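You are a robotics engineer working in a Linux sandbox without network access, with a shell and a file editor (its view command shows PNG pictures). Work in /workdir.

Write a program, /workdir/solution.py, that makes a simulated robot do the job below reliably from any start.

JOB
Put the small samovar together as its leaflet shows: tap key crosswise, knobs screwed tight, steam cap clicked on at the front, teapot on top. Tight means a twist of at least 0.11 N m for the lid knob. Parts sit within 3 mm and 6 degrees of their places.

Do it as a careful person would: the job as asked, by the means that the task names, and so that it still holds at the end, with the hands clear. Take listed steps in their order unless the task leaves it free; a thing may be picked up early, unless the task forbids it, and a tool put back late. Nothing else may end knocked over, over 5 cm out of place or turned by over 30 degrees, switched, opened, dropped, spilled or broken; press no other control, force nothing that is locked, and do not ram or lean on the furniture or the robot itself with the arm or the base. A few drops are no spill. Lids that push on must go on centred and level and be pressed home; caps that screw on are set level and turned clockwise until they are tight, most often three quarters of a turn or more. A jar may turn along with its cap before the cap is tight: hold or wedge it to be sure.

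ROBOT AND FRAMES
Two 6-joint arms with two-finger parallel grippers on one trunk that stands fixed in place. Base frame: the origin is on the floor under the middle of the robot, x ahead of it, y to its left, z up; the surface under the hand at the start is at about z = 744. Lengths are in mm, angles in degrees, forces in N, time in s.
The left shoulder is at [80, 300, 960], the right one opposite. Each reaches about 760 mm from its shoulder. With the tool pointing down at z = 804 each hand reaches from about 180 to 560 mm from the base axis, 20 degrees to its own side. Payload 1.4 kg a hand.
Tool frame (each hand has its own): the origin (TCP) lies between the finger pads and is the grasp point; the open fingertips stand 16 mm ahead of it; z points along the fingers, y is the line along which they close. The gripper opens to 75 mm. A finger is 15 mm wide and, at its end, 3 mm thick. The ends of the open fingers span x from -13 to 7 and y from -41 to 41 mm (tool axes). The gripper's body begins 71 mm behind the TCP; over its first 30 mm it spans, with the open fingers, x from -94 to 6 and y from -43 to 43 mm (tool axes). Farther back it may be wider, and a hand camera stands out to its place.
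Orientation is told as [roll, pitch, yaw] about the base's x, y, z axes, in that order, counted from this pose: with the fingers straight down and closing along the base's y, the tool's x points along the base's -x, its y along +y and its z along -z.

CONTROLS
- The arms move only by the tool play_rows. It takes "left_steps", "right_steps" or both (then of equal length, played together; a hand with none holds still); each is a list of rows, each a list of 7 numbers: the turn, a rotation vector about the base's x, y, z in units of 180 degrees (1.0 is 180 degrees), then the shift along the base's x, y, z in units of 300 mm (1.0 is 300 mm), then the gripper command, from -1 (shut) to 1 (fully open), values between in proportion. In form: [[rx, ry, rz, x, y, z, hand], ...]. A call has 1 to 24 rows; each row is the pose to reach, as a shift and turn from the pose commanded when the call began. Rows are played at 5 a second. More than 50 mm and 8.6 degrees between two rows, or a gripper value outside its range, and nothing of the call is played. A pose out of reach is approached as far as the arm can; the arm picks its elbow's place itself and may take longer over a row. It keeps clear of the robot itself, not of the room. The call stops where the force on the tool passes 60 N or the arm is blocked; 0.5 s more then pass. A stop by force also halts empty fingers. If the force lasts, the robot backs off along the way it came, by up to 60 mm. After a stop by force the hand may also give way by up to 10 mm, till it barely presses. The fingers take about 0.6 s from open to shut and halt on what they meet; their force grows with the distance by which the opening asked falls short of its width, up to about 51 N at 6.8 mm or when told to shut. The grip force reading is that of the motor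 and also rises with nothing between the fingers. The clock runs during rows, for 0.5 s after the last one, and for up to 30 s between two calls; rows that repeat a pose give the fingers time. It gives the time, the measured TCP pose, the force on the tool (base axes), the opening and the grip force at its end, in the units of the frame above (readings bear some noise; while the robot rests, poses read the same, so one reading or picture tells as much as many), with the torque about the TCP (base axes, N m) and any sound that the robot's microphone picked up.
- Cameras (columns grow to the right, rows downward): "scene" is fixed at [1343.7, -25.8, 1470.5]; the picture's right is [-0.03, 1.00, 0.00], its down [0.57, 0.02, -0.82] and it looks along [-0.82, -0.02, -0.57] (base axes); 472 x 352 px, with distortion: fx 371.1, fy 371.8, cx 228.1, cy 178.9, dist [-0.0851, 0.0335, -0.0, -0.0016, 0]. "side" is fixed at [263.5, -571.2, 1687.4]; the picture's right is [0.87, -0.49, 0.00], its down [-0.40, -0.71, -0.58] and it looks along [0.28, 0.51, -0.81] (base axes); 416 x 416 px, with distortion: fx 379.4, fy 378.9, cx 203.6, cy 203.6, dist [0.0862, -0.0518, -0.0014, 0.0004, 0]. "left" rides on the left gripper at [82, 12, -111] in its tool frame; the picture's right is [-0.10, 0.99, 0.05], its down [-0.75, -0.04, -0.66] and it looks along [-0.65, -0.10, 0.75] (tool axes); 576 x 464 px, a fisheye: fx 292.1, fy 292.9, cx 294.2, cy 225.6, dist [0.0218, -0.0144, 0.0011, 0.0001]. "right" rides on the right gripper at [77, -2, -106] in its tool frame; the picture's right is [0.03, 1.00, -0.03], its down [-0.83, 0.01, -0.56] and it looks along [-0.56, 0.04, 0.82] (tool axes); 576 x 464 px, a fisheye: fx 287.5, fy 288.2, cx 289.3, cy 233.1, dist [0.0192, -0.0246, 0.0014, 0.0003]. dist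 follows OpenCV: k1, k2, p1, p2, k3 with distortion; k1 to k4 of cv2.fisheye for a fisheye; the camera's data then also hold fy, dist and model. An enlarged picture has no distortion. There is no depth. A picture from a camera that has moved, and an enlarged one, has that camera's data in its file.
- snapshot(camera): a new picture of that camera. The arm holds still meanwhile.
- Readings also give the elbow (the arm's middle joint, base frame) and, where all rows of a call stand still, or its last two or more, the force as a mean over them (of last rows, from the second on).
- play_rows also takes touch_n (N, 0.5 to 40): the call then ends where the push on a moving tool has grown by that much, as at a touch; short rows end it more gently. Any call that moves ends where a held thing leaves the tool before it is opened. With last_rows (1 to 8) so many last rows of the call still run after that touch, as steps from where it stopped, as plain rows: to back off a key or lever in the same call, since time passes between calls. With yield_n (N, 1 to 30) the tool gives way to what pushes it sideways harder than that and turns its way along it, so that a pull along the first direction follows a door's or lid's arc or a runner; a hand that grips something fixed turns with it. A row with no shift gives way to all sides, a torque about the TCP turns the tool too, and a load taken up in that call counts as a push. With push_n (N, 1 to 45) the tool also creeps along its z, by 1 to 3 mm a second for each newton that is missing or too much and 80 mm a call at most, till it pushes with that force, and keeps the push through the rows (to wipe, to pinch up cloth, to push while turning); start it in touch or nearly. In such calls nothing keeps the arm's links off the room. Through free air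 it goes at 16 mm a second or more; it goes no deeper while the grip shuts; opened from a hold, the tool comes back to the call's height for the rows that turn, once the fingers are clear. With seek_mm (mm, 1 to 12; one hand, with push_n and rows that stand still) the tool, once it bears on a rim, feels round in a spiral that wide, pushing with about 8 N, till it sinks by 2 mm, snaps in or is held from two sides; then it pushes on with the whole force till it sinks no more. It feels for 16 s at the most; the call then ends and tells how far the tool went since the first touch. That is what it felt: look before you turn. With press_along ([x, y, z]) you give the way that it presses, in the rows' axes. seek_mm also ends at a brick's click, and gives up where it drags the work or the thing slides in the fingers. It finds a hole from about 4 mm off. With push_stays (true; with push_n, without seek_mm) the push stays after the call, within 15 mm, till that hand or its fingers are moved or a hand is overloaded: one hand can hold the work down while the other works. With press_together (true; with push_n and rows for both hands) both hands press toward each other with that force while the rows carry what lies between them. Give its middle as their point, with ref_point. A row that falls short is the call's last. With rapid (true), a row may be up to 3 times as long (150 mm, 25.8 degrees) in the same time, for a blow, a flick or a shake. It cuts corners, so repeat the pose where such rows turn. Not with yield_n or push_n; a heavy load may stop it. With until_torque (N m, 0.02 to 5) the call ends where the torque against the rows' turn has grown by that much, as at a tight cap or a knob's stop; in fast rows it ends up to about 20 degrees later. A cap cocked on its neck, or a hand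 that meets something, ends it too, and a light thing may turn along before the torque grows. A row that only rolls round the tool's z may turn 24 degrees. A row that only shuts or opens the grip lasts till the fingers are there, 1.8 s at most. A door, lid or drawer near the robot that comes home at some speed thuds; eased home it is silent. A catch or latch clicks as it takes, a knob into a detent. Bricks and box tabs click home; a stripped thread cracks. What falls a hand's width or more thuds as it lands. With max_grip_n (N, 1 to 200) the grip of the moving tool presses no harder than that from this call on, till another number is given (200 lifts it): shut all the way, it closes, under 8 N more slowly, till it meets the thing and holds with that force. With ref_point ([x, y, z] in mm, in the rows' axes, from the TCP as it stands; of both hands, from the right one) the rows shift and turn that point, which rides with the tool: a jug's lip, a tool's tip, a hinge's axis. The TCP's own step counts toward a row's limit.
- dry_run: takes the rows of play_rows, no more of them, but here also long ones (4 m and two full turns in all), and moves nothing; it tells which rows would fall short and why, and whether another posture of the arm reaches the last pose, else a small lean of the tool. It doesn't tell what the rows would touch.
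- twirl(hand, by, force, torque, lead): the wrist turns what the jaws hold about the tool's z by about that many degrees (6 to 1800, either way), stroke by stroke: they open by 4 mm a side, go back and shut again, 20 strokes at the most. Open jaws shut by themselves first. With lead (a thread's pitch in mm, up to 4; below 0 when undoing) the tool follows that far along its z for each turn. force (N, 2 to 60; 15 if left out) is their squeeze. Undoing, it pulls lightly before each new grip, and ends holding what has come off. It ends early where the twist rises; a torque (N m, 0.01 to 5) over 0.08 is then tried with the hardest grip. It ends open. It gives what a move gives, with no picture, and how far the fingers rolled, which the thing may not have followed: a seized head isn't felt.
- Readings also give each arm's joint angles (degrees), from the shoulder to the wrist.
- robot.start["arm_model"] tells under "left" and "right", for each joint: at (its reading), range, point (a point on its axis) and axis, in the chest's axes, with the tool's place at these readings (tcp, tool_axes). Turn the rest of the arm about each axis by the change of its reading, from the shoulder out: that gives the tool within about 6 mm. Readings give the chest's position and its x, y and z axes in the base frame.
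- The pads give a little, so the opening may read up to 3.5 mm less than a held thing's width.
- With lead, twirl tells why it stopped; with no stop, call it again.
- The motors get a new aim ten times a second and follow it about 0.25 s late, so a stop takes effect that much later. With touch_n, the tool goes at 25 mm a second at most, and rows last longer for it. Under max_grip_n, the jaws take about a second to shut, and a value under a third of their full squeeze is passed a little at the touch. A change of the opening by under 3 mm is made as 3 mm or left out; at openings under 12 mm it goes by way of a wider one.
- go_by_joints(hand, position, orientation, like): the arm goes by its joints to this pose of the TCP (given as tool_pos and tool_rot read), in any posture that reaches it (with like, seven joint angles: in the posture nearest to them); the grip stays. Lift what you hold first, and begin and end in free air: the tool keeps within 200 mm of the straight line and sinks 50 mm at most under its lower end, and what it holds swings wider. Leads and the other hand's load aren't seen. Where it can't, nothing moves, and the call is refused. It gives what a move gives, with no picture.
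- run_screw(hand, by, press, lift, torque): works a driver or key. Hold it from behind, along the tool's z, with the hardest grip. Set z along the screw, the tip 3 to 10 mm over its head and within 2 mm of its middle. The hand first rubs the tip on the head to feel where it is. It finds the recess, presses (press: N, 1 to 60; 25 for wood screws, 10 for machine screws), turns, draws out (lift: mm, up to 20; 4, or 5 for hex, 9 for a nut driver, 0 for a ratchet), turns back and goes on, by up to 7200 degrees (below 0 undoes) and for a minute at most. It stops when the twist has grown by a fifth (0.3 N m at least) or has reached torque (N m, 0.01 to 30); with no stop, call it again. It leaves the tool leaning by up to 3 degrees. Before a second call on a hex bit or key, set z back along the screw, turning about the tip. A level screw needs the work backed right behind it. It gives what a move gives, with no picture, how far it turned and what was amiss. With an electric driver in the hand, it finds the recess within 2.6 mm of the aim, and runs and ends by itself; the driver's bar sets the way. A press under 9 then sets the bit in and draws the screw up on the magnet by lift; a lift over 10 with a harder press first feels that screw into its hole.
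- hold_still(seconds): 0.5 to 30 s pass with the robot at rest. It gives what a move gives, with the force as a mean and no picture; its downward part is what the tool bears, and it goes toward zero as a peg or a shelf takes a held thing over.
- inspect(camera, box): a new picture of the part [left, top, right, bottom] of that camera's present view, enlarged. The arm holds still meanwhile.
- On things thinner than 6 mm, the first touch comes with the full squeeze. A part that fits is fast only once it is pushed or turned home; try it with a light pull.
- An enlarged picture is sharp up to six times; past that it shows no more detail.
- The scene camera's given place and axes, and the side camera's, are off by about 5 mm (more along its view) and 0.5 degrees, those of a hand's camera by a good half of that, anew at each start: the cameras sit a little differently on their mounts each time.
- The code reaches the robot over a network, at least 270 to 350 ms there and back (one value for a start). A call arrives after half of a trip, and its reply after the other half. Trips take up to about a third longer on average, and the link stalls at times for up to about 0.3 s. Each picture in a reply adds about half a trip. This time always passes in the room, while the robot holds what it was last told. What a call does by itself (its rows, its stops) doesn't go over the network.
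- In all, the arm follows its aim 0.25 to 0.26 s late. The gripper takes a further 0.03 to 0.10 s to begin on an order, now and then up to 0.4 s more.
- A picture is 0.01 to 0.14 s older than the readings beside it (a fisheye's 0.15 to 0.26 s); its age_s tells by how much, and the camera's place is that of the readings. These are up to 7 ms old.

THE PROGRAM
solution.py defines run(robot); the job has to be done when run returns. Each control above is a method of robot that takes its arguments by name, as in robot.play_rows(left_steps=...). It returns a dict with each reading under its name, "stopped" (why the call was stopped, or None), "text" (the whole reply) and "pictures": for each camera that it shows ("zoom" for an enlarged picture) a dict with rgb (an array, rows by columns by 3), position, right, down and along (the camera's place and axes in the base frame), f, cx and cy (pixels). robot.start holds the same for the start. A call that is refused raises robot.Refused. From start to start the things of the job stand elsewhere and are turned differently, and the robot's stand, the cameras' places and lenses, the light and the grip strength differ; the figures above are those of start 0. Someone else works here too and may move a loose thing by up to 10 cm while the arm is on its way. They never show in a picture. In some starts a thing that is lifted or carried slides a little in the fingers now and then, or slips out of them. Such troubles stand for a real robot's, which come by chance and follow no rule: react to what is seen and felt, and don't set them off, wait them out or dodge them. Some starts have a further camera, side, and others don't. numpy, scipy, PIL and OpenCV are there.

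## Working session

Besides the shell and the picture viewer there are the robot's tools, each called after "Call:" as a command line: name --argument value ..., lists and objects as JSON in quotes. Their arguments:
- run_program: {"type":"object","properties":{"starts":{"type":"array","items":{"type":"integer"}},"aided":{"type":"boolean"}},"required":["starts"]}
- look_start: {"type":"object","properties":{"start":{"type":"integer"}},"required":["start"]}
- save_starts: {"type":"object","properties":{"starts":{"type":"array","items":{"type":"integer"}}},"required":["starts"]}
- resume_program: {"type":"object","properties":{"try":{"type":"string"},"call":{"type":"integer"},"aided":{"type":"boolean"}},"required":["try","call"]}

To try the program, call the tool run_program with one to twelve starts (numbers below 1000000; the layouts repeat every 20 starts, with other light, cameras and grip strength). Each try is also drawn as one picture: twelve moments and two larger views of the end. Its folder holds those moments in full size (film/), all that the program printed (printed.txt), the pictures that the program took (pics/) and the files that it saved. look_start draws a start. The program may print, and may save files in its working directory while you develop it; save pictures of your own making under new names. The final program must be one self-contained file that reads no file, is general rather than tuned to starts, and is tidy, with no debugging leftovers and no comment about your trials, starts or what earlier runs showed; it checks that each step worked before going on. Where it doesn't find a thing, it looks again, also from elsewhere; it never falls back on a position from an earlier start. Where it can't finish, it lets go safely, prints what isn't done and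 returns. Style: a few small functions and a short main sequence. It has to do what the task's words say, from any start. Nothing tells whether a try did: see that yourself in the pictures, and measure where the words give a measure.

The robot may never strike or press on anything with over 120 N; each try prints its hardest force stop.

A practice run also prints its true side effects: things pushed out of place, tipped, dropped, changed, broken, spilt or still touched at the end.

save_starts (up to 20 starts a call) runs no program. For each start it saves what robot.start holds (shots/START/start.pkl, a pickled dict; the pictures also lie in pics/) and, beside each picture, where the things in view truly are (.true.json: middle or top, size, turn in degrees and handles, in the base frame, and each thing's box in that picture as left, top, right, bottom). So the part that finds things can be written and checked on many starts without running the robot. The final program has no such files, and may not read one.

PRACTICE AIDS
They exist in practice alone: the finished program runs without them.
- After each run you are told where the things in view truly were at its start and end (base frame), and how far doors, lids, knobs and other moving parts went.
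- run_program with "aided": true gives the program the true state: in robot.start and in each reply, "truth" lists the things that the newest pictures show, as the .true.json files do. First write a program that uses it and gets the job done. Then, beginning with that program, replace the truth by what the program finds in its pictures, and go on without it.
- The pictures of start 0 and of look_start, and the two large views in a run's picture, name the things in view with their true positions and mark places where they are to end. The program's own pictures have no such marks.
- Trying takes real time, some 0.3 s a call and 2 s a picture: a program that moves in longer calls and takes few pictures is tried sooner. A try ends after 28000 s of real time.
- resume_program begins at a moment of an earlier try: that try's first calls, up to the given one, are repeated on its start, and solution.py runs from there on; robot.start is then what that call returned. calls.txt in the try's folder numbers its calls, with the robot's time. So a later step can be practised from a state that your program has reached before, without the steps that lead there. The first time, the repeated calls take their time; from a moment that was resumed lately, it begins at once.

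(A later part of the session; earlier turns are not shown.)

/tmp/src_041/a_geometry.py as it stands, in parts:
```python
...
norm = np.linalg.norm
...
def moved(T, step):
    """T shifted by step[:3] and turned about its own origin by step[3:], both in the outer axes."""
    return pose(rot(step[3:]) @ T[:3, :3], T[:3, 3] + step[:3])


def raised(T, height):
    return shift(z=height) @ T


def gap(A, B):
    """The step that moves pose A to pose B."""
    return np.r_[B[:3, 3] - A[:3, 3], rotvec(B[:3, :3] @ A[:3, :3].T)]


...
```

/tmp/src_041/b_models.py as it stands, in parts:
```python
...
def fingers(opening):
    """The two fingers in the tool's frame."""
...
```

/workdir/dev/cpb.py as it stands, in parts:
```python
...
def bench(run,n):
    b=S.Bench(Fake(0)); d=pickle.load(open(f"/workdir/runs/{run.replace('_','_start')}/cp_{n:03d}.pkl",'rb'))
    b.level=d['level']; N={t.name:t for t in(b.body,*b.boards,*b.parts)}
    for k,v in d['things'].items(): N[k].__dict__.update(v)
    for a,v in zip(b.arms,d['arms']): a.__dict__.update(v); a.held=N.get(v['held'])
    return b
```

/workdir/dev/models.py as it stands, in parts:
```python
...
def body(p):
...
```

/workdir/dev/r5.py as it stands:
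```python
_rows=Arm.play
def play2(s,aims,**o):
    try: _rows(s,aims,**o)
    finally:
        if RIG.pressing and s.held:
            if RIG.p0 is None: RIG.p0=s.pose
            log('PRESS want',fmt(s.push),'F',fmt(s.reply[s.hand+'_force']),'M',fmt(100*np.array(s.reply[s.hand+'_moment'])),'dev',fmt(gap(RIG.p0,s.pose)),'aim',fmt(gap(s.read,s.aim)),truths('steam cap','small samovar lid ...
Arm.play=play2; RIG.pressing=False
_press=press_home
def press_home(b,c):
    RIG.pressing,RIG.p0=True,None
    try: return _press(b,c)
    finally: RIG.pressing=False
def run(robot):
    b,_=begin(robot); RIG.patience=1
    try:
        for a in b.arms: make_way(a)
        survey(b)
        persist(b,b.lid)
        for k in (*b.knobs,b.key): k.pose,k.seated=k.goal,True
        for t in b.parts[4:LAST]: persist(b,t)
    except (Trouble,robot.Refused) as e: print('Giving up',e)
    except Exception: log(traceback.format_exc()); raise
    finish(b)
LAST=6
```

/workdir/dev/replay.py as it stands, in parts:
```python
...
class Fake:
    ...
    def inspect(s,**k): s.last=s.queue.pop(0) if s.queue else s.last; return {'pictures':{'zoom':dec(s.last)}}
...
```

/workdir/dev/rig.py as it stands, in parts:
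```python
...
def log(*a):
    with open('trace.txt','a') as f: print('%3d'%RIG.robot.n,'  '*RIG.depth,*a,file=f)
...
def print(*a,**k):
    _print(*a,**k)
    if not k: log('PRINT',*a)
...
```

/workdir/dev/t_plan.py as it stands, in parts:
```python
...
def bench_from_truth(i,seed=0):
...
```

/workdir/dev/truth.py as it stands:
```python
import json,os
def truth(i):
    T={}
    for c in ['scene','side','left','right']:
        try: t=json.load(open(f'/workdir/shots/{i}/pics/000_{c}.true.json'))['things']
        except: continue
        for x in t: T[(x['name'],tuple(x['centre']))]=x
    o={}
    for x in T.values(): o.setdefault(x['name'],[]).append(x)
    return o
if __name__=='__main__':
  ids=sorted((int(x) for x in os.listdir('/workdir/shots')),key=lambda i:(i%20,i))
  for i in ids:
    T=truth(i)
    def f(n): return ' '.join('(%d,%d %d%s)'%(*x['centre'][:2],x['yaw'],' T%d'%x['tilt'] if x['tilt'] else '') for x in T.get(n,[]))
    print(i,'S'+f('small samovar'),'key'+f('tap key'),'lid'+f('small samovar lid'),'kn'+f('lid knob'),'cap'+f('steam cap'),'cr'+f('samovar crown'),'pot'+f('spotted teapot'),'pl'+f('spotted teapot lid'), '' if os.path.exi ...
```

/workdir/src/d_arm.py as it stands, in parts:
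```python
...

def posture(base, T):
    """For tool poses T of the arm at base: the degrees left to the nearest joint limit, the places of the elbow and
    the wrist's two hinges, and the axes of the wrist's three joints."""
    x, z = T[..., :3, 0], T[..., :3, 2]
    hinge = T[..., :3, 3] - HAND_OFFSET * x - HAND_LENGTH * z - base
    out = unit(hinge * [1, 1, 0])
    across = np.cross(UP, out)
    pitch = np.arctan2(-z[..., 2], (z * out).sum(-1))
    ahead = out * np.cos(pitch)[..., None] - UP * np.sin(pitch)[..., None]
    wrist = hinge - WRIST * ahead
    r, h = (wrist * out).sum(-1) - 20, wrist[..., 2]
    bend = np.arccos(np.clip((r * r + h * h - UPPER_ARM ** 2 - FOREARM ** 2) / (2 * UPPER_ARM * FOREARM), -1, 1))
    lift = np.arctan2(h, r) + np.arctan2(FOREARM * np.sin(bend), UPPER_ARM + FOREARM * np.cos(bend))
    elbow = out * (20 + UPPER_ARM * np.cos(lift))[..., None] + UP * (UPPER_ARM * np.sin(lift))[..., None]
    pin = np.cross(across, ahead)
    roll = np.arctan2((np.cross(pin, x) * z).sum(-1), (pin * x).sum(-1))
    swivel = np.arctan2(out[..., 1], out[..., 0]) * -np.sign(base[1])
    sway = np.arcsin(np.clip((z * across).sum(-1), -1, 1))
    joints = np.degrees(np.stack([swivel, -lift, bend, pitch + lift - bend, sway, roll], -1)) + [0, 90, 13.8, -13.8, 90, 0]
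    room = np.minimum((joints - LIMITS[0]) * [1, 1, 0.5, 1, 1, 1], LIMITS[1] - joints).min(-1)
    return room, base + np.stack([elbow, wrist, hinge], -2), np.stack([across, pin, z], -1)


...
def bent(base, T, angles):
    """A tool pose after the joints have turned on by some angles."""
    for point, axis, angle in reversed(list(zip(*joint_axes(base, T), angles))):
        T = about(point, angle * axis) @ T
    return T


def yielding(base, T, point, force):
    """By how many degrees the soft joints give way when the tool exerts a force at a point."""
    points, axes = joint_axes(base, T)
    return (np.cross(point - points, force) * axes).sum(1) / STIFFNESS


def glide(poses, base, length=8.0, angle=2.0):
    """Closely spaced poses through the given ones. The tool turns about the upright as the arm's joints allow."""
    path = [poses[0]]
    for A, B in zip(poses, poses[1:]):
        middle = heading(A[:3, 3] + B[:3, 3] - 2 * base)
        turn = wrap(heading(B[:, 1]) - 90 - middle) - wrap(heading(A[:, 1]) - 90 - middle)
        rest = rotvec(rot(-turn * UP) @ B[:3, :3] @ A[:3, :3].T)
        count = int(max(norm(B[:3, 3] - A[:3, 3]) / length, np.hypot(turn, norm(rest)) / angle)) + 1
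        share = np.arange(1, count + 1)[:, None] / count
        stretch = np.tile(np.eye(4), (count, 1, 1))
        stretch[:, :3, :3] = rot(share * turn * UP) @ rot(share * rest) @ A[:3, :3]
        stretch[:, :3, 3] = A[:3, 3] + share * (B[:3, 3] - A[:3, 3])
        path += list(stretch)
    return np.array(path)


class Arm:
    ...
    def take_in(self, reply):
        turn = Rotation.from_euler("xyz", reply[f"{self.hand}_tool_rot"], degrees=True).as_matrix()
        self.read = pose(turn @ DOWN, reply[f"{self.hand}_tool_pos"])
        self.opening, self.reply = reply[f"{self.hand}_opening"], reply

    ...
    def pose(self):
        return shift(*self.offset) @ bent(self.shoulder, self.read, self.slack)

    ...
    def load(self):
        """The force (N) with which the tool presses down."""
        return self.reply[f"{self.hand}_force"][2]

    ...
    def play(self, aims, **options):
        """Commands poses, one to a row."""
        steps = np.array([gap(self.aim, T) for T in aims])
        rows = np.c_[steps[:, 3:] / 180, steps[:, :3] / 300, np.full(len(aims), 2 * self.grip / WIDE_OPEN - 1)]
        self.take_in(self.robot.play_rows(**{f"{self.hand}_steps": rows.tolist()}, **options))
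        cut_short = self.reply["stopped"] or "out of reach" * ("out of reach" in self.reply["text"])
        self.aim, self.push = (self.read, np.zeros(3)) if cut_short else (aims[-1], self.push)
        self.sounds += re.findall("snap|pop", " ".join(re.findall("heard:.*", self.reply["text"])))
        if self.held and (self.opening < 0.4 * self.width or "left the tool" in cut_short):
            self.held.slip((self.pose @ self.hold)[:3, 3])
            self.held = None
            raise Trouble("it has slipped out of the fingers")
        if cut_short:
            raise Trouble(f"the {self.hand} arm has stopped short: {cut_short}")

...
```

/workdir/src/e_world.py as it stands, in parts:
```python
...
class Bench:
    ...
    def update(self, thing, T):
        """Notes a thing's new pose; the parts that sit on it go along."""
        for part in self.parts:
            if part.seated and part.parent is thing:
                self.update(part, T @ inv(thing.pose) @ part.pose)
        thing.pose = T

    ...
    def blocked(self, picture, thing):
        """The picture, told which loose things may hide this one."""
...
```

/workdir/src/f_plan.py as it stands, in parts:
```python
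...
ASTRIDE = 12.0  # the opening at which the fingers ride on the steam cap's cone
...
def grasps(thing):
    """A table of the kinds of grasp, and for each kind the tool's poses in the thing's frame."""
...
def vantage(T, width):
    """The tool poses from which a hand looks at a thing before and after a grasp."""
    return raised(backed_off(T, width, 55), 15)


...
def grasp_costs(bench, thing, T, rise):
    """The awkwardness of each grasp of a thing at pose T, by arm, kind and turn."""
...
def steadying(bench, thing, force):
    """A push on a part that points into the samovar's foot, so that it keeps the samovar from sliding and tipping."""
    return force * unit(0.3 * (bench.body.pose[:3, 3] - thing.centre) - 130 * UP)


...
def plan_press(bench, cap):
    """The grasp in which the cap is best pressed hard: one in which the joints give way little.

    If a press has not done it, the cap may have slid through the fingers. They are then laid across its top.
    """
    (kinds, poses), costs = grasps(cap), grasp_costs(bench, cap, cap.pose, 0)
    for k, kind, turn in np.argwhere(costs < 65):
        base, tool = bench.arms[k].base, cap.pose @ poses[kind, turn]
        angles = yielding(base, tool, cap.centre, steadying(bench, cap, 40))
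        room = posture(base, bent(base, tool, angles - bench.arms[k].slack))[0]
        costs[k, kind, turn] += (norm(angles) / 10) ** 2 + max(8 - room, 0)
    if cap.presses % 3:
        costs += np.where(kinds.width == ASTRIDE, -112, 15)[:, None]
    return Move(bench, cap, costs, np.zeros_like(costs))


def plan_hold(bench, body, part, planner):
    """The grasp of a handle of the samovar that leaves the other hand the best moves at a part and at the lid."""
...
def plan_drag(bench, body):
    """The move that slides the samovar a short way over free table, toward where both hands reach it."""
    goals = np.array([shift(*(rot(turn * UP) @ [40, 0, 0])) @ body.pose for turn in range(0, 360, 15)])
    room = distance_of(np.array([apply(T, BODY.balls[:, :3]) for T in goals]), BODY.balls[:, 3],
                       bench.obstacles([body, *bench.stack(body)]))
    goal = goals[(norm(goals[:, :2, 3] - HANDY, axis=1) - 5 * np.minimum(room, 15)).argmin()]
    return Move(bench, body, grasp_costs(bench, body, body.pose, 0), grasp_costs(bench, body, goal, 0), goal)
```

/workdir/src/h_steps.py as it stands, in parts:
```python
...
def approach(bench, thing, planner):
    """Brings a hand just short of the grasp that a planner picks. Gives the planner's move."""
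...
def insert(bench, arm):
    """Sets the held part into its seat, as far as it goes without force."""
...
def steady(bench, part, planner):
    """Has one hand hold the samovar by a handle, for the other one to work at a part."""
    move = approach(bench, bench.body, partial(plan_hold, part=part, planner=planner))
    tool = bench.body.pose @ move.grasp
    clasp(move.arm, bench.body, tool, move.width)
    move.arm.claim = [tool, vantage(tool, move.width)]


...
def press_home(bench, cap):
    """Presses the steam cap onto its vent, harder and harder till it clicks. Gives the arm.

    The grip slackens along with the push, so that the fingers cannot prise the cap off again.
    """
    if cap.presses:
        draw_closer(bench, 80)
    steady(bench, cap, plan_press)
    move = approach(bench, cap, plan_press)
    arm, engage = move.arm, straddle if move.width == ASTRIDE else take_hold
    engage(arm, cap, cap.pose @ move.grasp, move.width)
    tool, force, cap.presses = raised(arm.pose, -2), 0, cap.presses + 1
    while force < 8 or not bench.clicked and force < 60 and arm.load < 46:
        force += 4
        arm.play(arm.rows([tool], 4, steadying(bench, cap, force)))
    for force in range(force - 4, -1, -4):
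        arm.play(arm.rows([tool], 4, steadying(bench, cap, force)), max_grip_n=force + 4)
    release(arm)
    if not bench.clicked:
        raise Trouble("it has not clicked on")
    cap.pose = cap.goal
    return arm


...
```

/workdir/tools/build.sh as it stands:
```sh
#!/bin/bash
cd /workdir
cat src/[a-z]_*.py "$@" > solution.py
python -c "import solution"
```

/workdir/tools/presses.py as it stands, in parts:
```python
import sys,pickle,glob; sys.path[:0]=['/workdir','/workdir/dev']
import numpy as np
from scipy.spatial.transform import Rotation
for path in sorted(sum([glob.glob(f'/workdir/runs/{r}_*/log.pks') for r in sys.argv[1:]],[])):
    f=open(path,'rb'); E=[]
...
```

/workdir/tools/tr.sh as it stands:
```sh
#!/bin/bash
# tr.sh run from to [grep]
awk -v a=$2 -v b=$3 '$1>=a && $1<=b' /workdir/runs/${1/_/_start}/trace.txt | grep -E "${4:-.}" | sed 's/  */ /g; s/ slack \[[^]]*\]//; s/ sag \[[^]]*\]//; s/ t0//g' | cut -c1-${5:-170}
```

```bash
cd /workdir && tools/build.sh && cat > tools/blocked.py <<'E'
import sys,pickle,glob,re,inspect; sys.path[:0]=['/workdir','/workdir/dev']
import numpy as np, solution as S
from scipy.spatial.transform import Rotation
np.set_printoptions(precision=1,suppress=True,linewidth=200)
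src=inspect.getsource(S.posture).replace('def posture','def joints_of').replace('    room =','    return joints\n    room =')
exec(src,S.__dict__)
for path in sorted(sum([glob.glob(f'/workdir/runs/{r}_*/log.pks') for r in sys.argv[1:]],[])):
    f=open(path,'rb'); aim={}; out=[]; best=None
    while 1:
        try: e=pickle.load(f)
        except Exception: break
        if 'st' not in e: continue
        st=e['st']
        for hand in('left','right'):
            R=S.pose(Rotation.from_euler('xyz',st[hand+'_tool_rot'],degrees=True).as_matrix()@S.DOWN,st[hand+'_tool_pos'])
            aim.setdefault(hand,R)
            if e['call']=='play_rows' and hand+'_steps' in e['args']:
                rows=np.array(e['args'][hand+'_steps']); sh=np.array([60,300 if hand=='left' else -300,960.])
                if st['stopped'] and 'blocked' in st['stopped']:
                    k=int(re.findall(r'row (\d+)',st['stopped'])[0]); r=rows[k-1]; A=S.moved(aim[hand],np.r_[300*r[3:6],180*r[:3]])
                    if best: print(path[14:-8],'ok     ',*best)
                    print(path[14:-8],'BLOCKED',e['n'],'%d/%d'%(k,len(rows)),'%.0f %.0f'%(S.norm(S.gap(last,A)[:3]),S.norm(S.gap(last,A)[3:])),S.joints_of(sh,A)-S.joints_of(sh,last),S.joints_of(sh,A)); best=None
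                    break
                r=rows[-1]; aim[hand]=A=S.moved(aim[hand],np.r_[300*r[3:6],180*r[:3]]); last=R
                if st['stopped']: aim[hand]=R
                d=S.norm(S.gap(R,A)[:3])
                if d>140 and (not best or d>float(best[1].split()[0])): best=(e['n'],'%.0f %.0f'%(d,S.norm(S.gap(R,A)[3:])),S.joints_of(sh,A)-S.joints_of(sh,R),S.joints_of(sh,A),st[hand+'_force'][2])
        else: continue
        break
    if best: print(path[14:-8],'ok     ',*best)
E
python3 tools/blocked.py 029 032 033 037 042 052
```

```text
029_start0 ok      318 162 30 [ 0.1  6.2  4.9 18.6 -4.1  0.4] [ 36.3  36.3 106.    4.9 112.6 -11.3] 14.1
029_start21 BLOCKED 77 3/5 12 1 [-0.1 -0.3 -2.1  1.2 -0.7  0.2] [ 66.8  33.8 103.   55.1 108.7  51.1]
032_start62 ok      292 193 33 [ 0.   7.6  4.9 20.2  1.9 -0.9] [33.9 60.7 76.5  6.3 61.6 10.2] 15.5
032_start62 BLOCKED 299 7/7 138 25 [-1.3 10.3 -4.6 21.1  4.3  3.3] [27.2 89.7 13.8 48.  36.3 33.8]
032_start63 ok      363 148 28 [ 0.2  6.3  4.6 16.2 -5.5  0.5] [ 32.1  36.8 106.1   5.3 119.9 -15.4] 16.8
032_start70 ok      507 154 29 [-0.6  5.6  4.8 18.1 -2.2  1.6] [ 31.   26.2 119.4   4.5  93.4   0.8] 15.2
032_start71 ok      561 222 26 [ 30.1  26.1 -57.5  28.2 -37.2  42.4] [20.5 23.7 64.8 50.7 77.6 10.5] 0.8
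033_start71 ok      589 206 66 [  9.8  33.2 -68.1  51.1  32.7 -48.6] [  4.4  24.2  68.8  61.4 121.2 -51.2] -0.4
033_start85 ok      131 308 41 [-31.8 -37.   18.6  32.9  53.3 -54.3] [  1.3  24.2  79.5  39.5 130.3 -37. ] 0.7
033_start89 BLOCKED 446 5/19 28 3 [-0.3  6.9  1.  -4.9 -0.6  0.1] [ 39.   25.1 139.7  28.6  78.8 -28. ]
037_start64 BLOCKED 473 10/10 1035 72 [-76.5 -38.9 112.6 -13.1 -12.5 -40.1] [  5.4  29.5 126.4  57.1  69.4 -25.2]
037_start80 ok      663 195 36 [-0.5 12.6  7.6 16.1 -3.5  0. ] [ 37.9  59.6  65.3  60.4 105.1 -21.9] 32.6
037_start80 BLOCKED 664 7/7 216 41 [-0.6 14.1  8.6 17.9 -3.9  0. ] [ 37.9  61.1  66.3  62.2 104.7 -21.9]
037_start89 ok      89 478 74 [22.   3.   0.  39.5 -2.9 66.2] [ 59.   63.6  13.8 125.4  52.  130.5] -1.5
042_start100 ok      157 189 36 [ -0.7  11.9   7.5  15.3 -11.2  -0.6] [ 26.2  52.1  78.3  55.9 105.5 -38.5] 32.2
042_start100 BLOCKED 158 7/7 209 40 [ -0.8  13.3   8.4  17.  -12.5  -0.7] [ 26.1  53.6  79.2  57.6 104.1 -38.6]
042_start101 ok      151 183 38 [ 0.1 13.5  9.1 15.4 -0.1 -0.3] [33.3 60.9 64.  73.3 87.3  6.9] 36.6
042_start101 BLOCKED 152 6/6 199 42 [ 0.2 14.9 10.  16.9 -0.2 -0.3] [33.4 62.3 64.9 74.8 87.2  6.8]
052_start20 ok      168 189 34 [-0.5 10.7  6.5  5.4 26.   0.4] [  50.8   59.3   76.1   58.3   68.8 -102.3] 31.5
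052_start20 BLOCKED 169 7/7 211 38 [-0.6 12.   7.3  6.1 29.2  0.4] [  50.8   60.7   76.9   59.    72.  -102.3]
052_start29 ok      189 159 31 [  0.2   9.9   6.5   3.1 -23.5   0.4] [ 17.4  47.4  96.4  55.5 109.5  92.1] 35.6
052_start31 ok      156 170 34 [-0.6  9.5  6.1  6.3 26.3  0.6] [  43.3   42.9  102.1   47.7   66.7 -106.4] 30.6
052_start31 BLOCKED 157 6/6 189 38 [-0.7 10.6  6.8  7.  29.4  0.5] [  43.3   44.1  102.8   48.4   69.8 -106.5]
052_start35 ok      142 178 37 [ -0.4  10.    6.5   6.8 -28.5  -0.4] [ 56.2  40.2 106.4  45.  107.3  98.3] 34.3
052_start38 ok      164 151 31 [-0.4  8.3  5.9  0.9 27.2  0. ] [ 59.8  39.8 103.9  52.   67.9 -90.6] 32.3
052_start38 BLOCKED 165 6/6 167 35 [-0.5  9.4  6.6  1.  30.4  0. ] [ 59.7  40.9 104.6  52.2  71.1 -90.6]
```

```bash
cd /workdir && cat dev/ed.py && python3 - <<'E'
import sys; sys.path.insert(0,'dev')
def sub(path,a,b):
    s=open(path).read(); assert s.count(a)==1,(path,a,s.count(a)); open(path,'w').write(s.replace(a,b))
sub('src/d_arm.py','''def glide(''','''def hardest_push(base, T, point, way):
    """The force (N) along a way beyond which the joints give way so far that the robot takes the arm for blocked."""
    angles = yielding(base, T, point, 40 * way)
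    return 40 * min(28 / abs(angles).max(), 205 / norm(gap(T, bent(base, T, angles))[:3]), 1.5)


def glide(''')
sub('src/f_plan.py','''    If a press has not done it, the cap may have slid through the fingers. They are then laid across its top.
    """
    (kinds, poses), costs = grasps(cap), grasp_costs(bench, cap, cap.pose, 0)
    for k, kind, turn in np.argwhere(costs < 65):
        base, tool = bench.arms[k].base, cap.pose @ poses[kind, turn]
        angles = yielding(base, tool, cap.centre, steadying(bench, cap, 40))
        room = posture(base, bent(base, tool, angles - bench.arms[k].slack))[0]
        costs[k, kind, turn] += (norm(angles) / 10) ** 2 + max(8 - room, 0)
    if cap.presses % 3:
''','''    If a press has not done it, the cap may have slid through the fingers. Every other time they are laid across its top.
    """
    (kinds, poses), costs, way = grasps(cap), grasp_costs(bench, cap, cap.pose, 0), steadying(bench, cap, 1)
    for k, kind, turn in np.argwhere(costs < 65):
        base, tool = bench.arms[k].base, cap.pose @ poses[kind, turn]
        angles = yielding(base, tool, cap.centre, 40 * way)
        room = posture(base, bent(base, tool, angles - bench.arms[k].slack))[0]
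        lack = max(46 - hardest_push(base, tool, cap.centre, way), 0)
        costs[k, kind, turn] += (norm(angles) / 10) ** 2 + max(8 - room, 0) + lack / 3
    if cap.presses % 2:
''')
sub('src/h_steps.py','''    steady(bench, cap, plan_press)
    move = approach(bench, cap, plan_press)
    arm, engage = move.arm, straddle if move.width == ASTRIDE else take_hold
    engage(arm, cap, cap.pose @ move.grasp, move.width)
    tool, force, cap.presses = raised(arm.pose, -2), 0, cap.presses + 1
    while force < 8 or not bench.clicked and force < 60 and arm.load < 46:
        force += 4
        arm.play(arm.rows([tool], 4, steadying(bench, cap, force)))
    for force in range(force - 4, -1, -4):
        arm.play(arm.rows([tool], 4, steadying(bench, cap, force)), max_grip_n=force + 4)
''','''    if not cap.presses % 2:
        steady(bench, cap, plan_press)
    move = approach(bench, cap, plan_press)
    arm, engage = move.arm, straddle if move.width == ASTRIDE else take_hold
    engage(arm, cap, cap.pose @ move.grasp, move.width)
    tool, way, cap.presses = raised(arm.pose, -2), steadying(bench, cap, 1), cap.presses + 1
    limit = hardest_push(arm.base, tool, cap.centre, way)
    forces = np.linspace(0, limit, int(limit / 4) + 2)
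    for reached in forces[1:]:
        arm.play(arm.rows([tool], 4, reached * way))
        if bench.clicked and reached > 6 or arm.load > 46:
            break
    for force in forces[forces < reached][::-1]:
        arm.play(arm.rows([tool], 4, force * way), max_grip_n=round(force + 4))
''')
E
tools/build.sh && cat dev/t_rail.py
```

```text
def sub(p,a,b):
    p='/workdir/'+p; s=open(p).read(); assert a in s,(p,a[:60]); open(p,'w').write(s.replace(a,b))
def between(p,a,b,new):
    p='/workdir/'+p; s=open(p).read(); i=s.index(a); j=s.index(b,i+1) if b else len(s); open(p,'w').write(s[:i]+new+s[j:])
from t_plan import *
np.set_printoptions(precision=0,suppress=True,linewidth=200)
def lag(b,m):
    T=b.cap.pose@m.grasp; base=m.arm.base
    return S.norm(S.gap(T,S.bent(base,T,S.yielding(base,T,b.cap.centre,S.steadying(b,b.cap,40))))[:3])
for i in range(int(sys.argv[1]),20,2):
    b=bench_from_truth(i); t0=time.time()
    for th in b.parts[:5]: th.pose=th.goal; th.seated=True
    cap=b.cap; o=f'{i} {b.body.pose[:2,3]} d{S.norm(b.body.pose[:2,3]-S.HANDY):.0f} '
    for cap.presses in (0,1):
        h=S.plan_hold(b,b.body,cap,S.plan_press); h.arm.claim=[b.body.pose@h.grasp,S.vantage(b.body.pose@h.grasp,h.width)]
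        m=S.plan_press(b,cap); h.arm.claim=[]
        o+=f' | hold {h.arm.hand[0]} {h.cost:.0f} press {m.arm.hand[0]} lean {m.lean} cost {m.cost:.1f} lag40 {lag(b,m):.0f}'
    print(o,'%.0fs'%(time.time()-t0))
```

```bash
cd /workdir && cat > dev/t_rail.py <<'E'
from t_plan import *
np.set_printoptions(precision=0,suppress=True,linewidth=200)
def lag(b,m):
    return S.hardest_push(m.arm.base,b.cap.pose@m.grasp,b.cap.centre,S.steadying(b,b.cap,1))
for i in range(int(sys.argv[1]),20,2):
    b=bench_from_truth(i); t0=time.time()
    for th in b.parts[:5]: th.pose=th.goal; th.seated=True
    cap=b.cap; o=f'{i} {b.body.pose[:2,3]} d{S.norm(b.body.pose[:2,3]-S.HANDY):.0f} '
    for cap.presses in (0,1,2):
        if cap.presses and S.norm(b.body.pose[:2,3]-S.HANDY)>80: b.update(b.body,S.plan_drag(b,b.body).stopover)
        if cap.presses!=1:
            h=S.plan_hold(b,b.body,cap,S.plan_press); h.arm.claim=[b.body.pose@h.grasp,S.vantage(b.body.pose@h.grasp,h.width)]
        m=S.plan_press(b,cap); h.arm.claim=[]
        o+=f' | {m.arm.hand[0]} lean {m.lean} cost {m.cost:.1f} max {lag(b,m):.0f}'
    print(o,'%.0fs'%(time.time()-t0))
E
cd dev && (python3 t_rail.py 0 > /tmp/a0 & python3 t_rail.py 1 > /tmp/a1; wait); sort -n /tmp/a0 /tmp/a1
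```

```text
0 [558. -17.] d129  | r lean 45 cost 16.3 max 38 | r lean -50 cost 7.2 max 35 | l lean 35 cost 8.5 max 47 9s
1 [448.  32.] d37  | l lean 25 cost 11.7 max 40 | l lean -50 cost 8.8 max 34 | l lean 25 cost 11.7 max 40 8s
2 [ 569. -185.] d232  | r lean 45 cost 11.3 max 46 | r lean -46 cost 7.8 max 40 | r lean 45 cost 10.6 max 50 7s
3 [491. 107.] d123  | l lean 45 cost 10.7 max 51 | r lean -50 cost 7.6 max 35 | l lean 35 cost 8.4 max 50 11s
4 [ 443. -237.] d237  | r lean 45 cost 10.3 max 50 | r lean -46 cost 7.1 max 45 | r lean 0 cost 6.4 max 60 10s
5 [ 541. -190.] d220  | r lean 40 cost 10.7 max 50 | r lean -50 cost 7.2 max 36 | r lean 45 cost 12.3 max 45 8s
6 [405.  -7.] d27  | r lean 15 cost 2.8 max 60 | l lean -50 cost 5.2 max 35 | r lean 15 cost 2.8 max 60 15s
7 [398. -33.] d46  | r lean 15 cost 2.6 max 60 | l lean -50 cost 5.3 max 35 | r lean 15 cost 2.6 max 60 15s
8 [ 490. -138.] d150  | r lean 15 cost 3.1 max 60 | r lean -46 cost 2.3 max 42 | r lean 15 cost 2.7 max 60 13s
9 [360. -86.] d111  | r lean 10 cost 4.0 max 60 | r lean -46 cost 1.3 max 43 | r lean 15 cost 4.7 max 56 11s
10 [522.  19.] d94  | l lean 40 cost 9.7 max 44 | l lean -46 cost 4.4 max 40 | l lean 35 cost 8.3 max 51 10s
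11 [ 529. -153.] d182  | r lean 45 cost 11.4 max 48 | r lean -50 cost 7.1 max 36 | r lean 45 cost 11.6 max 48 9s
12 [ 497. -224.] d234  | r lean 15 cost 2.5 max 60 | r lean -46 cost 2.2 max 42 | r lean 15 cost 2.6 max 60 13s
13 [433.  91.] d91  | l lean 35 cost 7.6 max 59 | r lean -50 cost 5.6 max 35 | l lean 35 cost 8.0 max 55 11s
14 [419. -89.] d90  | r lean 30 cost 7.2 max 55 | r lean -50 cost 5.6 max 35 | r lean 30 cost 7.6 max 51 13s
15 [466.  33.] d49  | r lean 35 cost 10.0 max 43 | l lean -50 cost 7.1 max 36 | r lean 35 cost 10.0 max 43 10s
16 [457. -72.] d77  | l lean 25 cost 5.1 max 47 | l lean -46 cost 3.0 max 40 | l lean 25 cost 5.1 max 47 10s
17 [446. -28.] d32  | r lean 15 cost 2.9 max 60 | r lean -46 cost 1.4 max 42 | r lean 15 cost 2.9 max 60 11s
18 [422. -80.] d81  | l lean 20 cost 4.4 max 54 | r lean -50 cost 5.1 max 35 | l lean 20 cost 3.5 max 58 13s
19 [ 562. -150.] d200  | r lean 20 cost 3.9 max 54 | r lean -46 cost 1.7 max 42 | r lean 15 cost 3.5 max 60 9s
```

```bash
cd /workdir && sed -i 's/^LAST=6/LAST=5/' dev/r5.py && tail -3 dev/r5.py && tools/build.sh dev/rig.py dev/r5.py
```

```text
    except Exception: log(traceback.format_exc()); raise
    finish(b)
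LAST=5
```

Call:
run_program --starts '[100,101]' --aided true

```text
start 100: the program ran to its end; ended at 223 s after 106 calls; force stops 0; side effects: sv lid is still touched; picture: runs/053_start100/film.png
truly, at the start (base frame, mm): small samovar middle [527.0, -11.0, 843.0], turned -101.0 degrees; tap key middle [468.0, 226.0, 781.0], turned -64.0 degrees; small samovar lid middle [633.0, 226.0, 769.0], turned 46.0 degrees; samovar crown middle [596.0, -220.0, 772.0], turned 166.0 degrees; spotted teapot middle [445.0, -308.0, 783.0], turned 128.0 degrees; spotted teapot lid middle [536.0, -271.0, 768.0], turned 12.0 degrees; lid knob middle [537.0, 381.0, 764.0], turned 166.0 degrees; lid knob middle [503.0, 326.0, 764.0], turned 84.0 degrees; steam cap middle [367.0, -210.0, 762.0], turned 10.0 degrees; teapot board middle [466.0, -268.0, 750.0], turned -94.0 degrees; samovar lid board middle [570.0, 275.0, 759.0], turned -109.0 degrees; orange t-shirt middle [518.0, -563.0, 775.0], its own corners (two of the hem, then the upper outer ends) [[512.0, -642.0, 745.0], [514.0, -569.0, 745.0], [623.0, -529.0, 745.0], [434.0, -606.0, 745.0]], the middle of its top edge [553.0, -483.0, 749.0], 21% lying open
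truly, at the end (base frame, mm): small samovar middle [474.0, -19.0, 843.0], turned -100.0 degrees; tap key middle [468.0, 226.0, 781.0], turned -64.0 degrees; small samovar lid middle [521.0, 41.0, 1126.0], turned -71.0 degrees; samovar crown middle [596.0, -220.0, 772.0], turned 166.0 degrees; spotted teapot middle [445.0, -308.0, 783.0], turned 128.0 degrees; spotted teapot lid middle [536.0, -271.0, 768.0], turned 12.0 degrees; lid knob middle [536.0, 379.0, 764.0], turned -105.0 degrees; lid knob middle [505.0, 325.0, 764.0], turned -5.0 degrees; steam cap middle [367.0, -210.0, 762.0], turned 10.0 degrees; orange t-shirt middle [518.0, -563.0, 775.0], its own corners (two of the hem, then the upper outer ends) [[512.0, -642.0, 745.0], [514.0, -569.0, 745.0], [623.0, -529.0, 745.0], [434.0, -606.0, 745.0]], the middle of its top edge [553.0, -483.0, 749.0], 21% lying open
lid: the samovar is not where it was
lid: the left arm has stopped short: stopped in row 19 (left hand): the arm was blocked; the commanded pose is now the measured one
lid: enough
Giving up enough
Not done: tap key, lid, lid knob 1, lid knob 2, steam cap, crown, teapot, teapot lid

start 101: the program ran to its end; ended at 591 s after 237 calls; force stops 0; side effects: none; picture: runs/053_start101/film.png
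truly, at the start (base frame, mm): small samovar middle [479.0, 29.0, 839.0], turned 84.0 degrees; tap key middle [385.0, 172.0, 756.0], turned 29.0 degrees; small samovar lid middle [517.0, 345.0, 764.0], turned 98.0 degrees; samovar crown middle [589.0, -146.0, 767.0], turned -173.0 degrees; spotted teapot middle [533.0, -260.0, 778.0], turned -140.0 degrees; spotted teapot lid middle [429.0, -231.0, 763.0], turned 178.0 degrees; lid knob middle [295.0, 301.0, 759.0], turned 114.0 degrees; lid knob middle [315.0, 277.0, 759.0], turned 37.0 degrees; steam cap middle [443.0, -164.0, 757.0], turned -134.0 degrees; teapot board middle [539.0, -211.0, 745.0], turned -80.0 degrees; samovar lid board middle [405.0, 286.0, 754.0], turned -69.0 degrees; orange t-shirt middle [674.0, -487.0, 771.0], its own corners (two of the hem, then the upper outer ends) [[698.0, -563.0, 740.0], [672.0, -495.0, 740.0], [758.0, -415.0, 740.0], [613.0, -559.0, 740.0]], the middle of its top edge [675.0, -401.0, 744.0], 21% lying open
truly, at the end (base frame, mm): small samovar middle [479.0, 30.0, 839.0], turned 83.0 degrees; tap key middle [385.0, 172.0, 756.0], turned 29.0 degrees; small samovar lid middle [445.0, 34.0, 900.0], turned 84.0 degrees; samovar crown middle [589.0, -146.0, 767.0], turned -173.0 degrees; spotted teapot middle [533.0, -260.0, 778.0], turned -140.0 degrees; spotted teapot lid middle [429.0, -231.0, 763.0], turned 178.0 degrees; lid knob middle [295.0, 301.0, 759.0], turned 114.0 degrees; lid knob middle [315.0, 277.0, 759.0], turned 37.0 degrees; steam cap middle [493.0, 29.0, 908.0], turned -66.0 degrees
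steam cap: it has not clicked on
steam cap: it has slipped out of the fingers
steam cap: enough
Giving up enough
Not done: tap key, lid knob 1, lid knob 2, steam cap, crown, teapot, teapot lid
```

```bash
cd /workdir && tools/tr.sh 053_100 30 120 '.' 200 | grep -v '^ *[0-9]* find' | head -90
```

```text
 30 play l 15 [0.6 -1.2 -1.8 0.1 -0.1 -0.1] g63 -> open 63.0 F [-3.8 0.5 -0.5] Mz 0.00
 31 settle l x1 left [-0.8 0.6 -0.1 0.1 0.1 0.4] 
 32 play l 1 [0.0 0.0 0.0 0.0 0.0 0.0] {'max_grip_n': 30.0} g0 -> open 47.2 F [1.4 -1.0 -0.6] Mz 0.02
 33 play l 7 [7.2 -0.9 43.0 -0.2 -2.1 -0.0] g0 -> open 47.2 F [-1.2 0.0 -3.2] Mz -0.03
 34 held lid 0.55/413 hold [4.5 0.0 15.3] axis [-64.1 -0.2 -76.8] to goal [-253.6 22.0 -114.2 0.5 0.4 146.8]
 35 play l 8 [2.5 5.6 -9.4 2.6 2.9 -45.2] g0 -> open 47.2 F [-5.6 0.0 -1.5] Mz 0.12
 36 held lid 0.54/414 hold [4.6 0.0 15.2] axis [-64.1 -0.2 -76.7] to goal [-253.4 23.2 -111.2 0.2 -0.2 101.0]
 38 settle l x2 left [0.1 0.3 1.1 -0.3 -0.1 0.0] 
 41 lower l x3 left [-3.5 1.2 -0.8 0.1 1.0 -0.0] 0.8
 42 play l 3 [-5.3 0.2 -6.4 0.3 1.3 0.1] g0 -> open 47.2 F [-8.6 1.1 0.4] Mz -0.05
 43 play l 1 [0.0 0.0 0.0 0.0 0.0 0.0] g63 -> open 63.2 F [-0.7 -0.6 -0.6] Mz -0.02
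 44 play l 4 [0.7 3.0 15.6 -0.3 -1.0 -0.4] g63 -> open 63.2 F [-3.2 0.1 -0.4] Mz 0.02
 45 play l 24 [-19.7 2.0 51.0 0.3 1.1 0.3] g63 -> open 63.2 F [-0.6 -0.3 -1.1] Mz -0.01
 45 plan lid left lean 50 w 49.0 cost 6.8 
 46 play l 10 [0.5 -30.9 2.6 0.0 -14.2 58.4] g63 -> open 63.2 F [-10.0 6.8 0.2] Mz -0.11
 47 see l lid 0.60/412 off [6.6 19.5 -4.3] err[1.9 1.0 -1.8] yaw-1 tilt0/0
 48 play l 3 [5.9 9.0 -41.4 0.3 1.0 0.2] g63 -> open 63.2 F [-11.3 5.3 1.6] Mz -0.06
 49 settle l x1 left [-1.3 0.6 -1.2 -0.2 -0.0 0.2] 
 50 see l lid 0.54/443 off [6.4 18.5 -4.4] err[1.9 1.0 -1.8] yaw-1 tilt0/0
 51 play l 15 [0.8 1.7 -1.6 0.0 -0.0 0.3] g63 -> open 63.2 F [-0.4 -0.3 -0.5] Mz -0.01
 53 settle l x2 left [-0.4 -0.8 1.0 0.2 0.0 -0.2] 
 54 play l 1 [0.0 0.0 0.0 0.0 0.0 0.0] {'max_grip_n': 30.0} g0 -> open 47.2 F [-1.7 0.5 -0.4] Mz 0.02
 55 play l 6 [6.0 0.8 42.2 -0.1 -2.0 0.6] g0 -> open 47.2 F [2.8 -1.1 -2.8] Mz -0.02
 56 held lid 0.49/431 hold [5.1 0.1 13.5] axis [-76.5 -0.4 -64.4] to goal [-255.1 26.7 -110.7 0.3 0.7 101.7]
 57 play l 16 [-69.9 -238.8 183.6 6.0 3.4 -100.4] g0 -> open 47.2 F [-7.0 4.2 -4.9] Mz 0.07
 58 held lid 0.46/431 hold [5.1 0.1 13.5] axis [-76.5 -0.5 -64.4] to goal [-2.4 0.2 84.3 -0.0 -0.0 1.0]
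 59 see l samovar 0.00/0 off [6.4 18.5 -4.4] err[53.9 9.1 4.2] yaw-1 tilt0/0
 60 see l samovar 0.00/0 off [6.4 18.5 -4.4] err[53.9 9.1 4.2] yaw-1 tilt0/0
 60 PRINT lid: the samovar is not where it was
 61 TROUBLE the left arm has stopped short: out of reach None
 62 TROUBLE the left arm has stopped short: out of reach None
 63 TROUBLE the left arm has stopped short: out of reach None
 64 TROUBLE the left arm has stopped short: out of reach None
 65 TROUBLE the left arm has stopped short: out of reach None
 65 withdrawn left
 66 play r 15 [0.0 1.1 -0.7 -0.2 -0.1 0.3] g75 -> open 75.0 F [-3.0 5.7 -5.3] Mz 0.00
 66 withdrawn right
 70 samovar err[0.9 1.8 4.1] yaw-0 tilt0/0 level 741.9
 72 lid board 
 74 teapot board 
 77 === checkpoint survey
 78 play l 5 [-57.6 -9.5 -104.1 3.8 5.8 -0.7] g0 -> open 47.2 F [1.7 -1.4 0.6] Mz 0.01
 79 held lid 0.46/431 hold [5.1 0.1 13.5] axis [-76.5 -0.4 -64.4] to goal [-3.4 36.4 167.2 -1.2 -1.6 -0.5]
 81 see l samovar 0.77/575 off [10.0 19.8 -4.3] err[1.0 2.4 4.0] yaw-2 tilt0/0
 82 TROUBLE the left arm has stopped short: stopped in row 19 (left hand): the arm was blocked; the commanded pose is now the measured one stopped in row 19 (left hand): the arm was blocked; the comma
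 82 PRINT lid: the left arm has stopped short: stopped in row 19 (left hand): the arm was blocked; the commanded pose is now the measured one
 83 TROUBLE the left arm has stopped short: out of reach None
 84 TROUBLE the left arm has stopped short: out of reach None
 85 TROUBLE the left arm has stopped short: out of reach None
 86 TROUBLE the left arm has stopped short: out of reach None
 87 TROUBLE the left arm has stopped short: out of reach None
 87 withdrawn left
 88 play r 15 [0.0 0.0 0.0 0.0 0.0 0.0] g75 -> open 75.0 F [-0.2 2.1 -1.4] Mz -0.04 stops so far: 1
 88 withdrawn right
 92 samovar err[0.9 1.7 4.0] yaw-0 tilt0/0 level 741.9
 94 lid board 
 96 teapot board 
 99 === checkpoint survey
 99 PRINT lid: enough
 99 PRINT Giving up enough
100 TROUBLE the left arm has stopped short: stopped in row 14 (left hand): the arm was blocked; the commanded pose is now the measured one stopped in row 14 (left hand): the arm was blocked; the comma
101 TROUBLE the left arm has stopped short: out of reach None
102 TROUBLE the left arm has stopped short: out of reach None
103 TROUBLE the left arm has stopped short: out of reach None
104 TROUBLE the left arm has stopped short: out of reach None
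105 TROUBLE the left arm has stopped short: out of reach None
105 withdrawn left
106 play r 15 [0.0 0.0 0.0 0.0 0.0 0.0] g75 -> open 75.0 F [0.9 -0.5 -0.2] Mz 0.05 stops so far: 2
106 withdrawn right
106 PRINT Not done: tap key, lid, lid knob 1, lid knob 2, steam cap, crown, teapot, teapot lid
```

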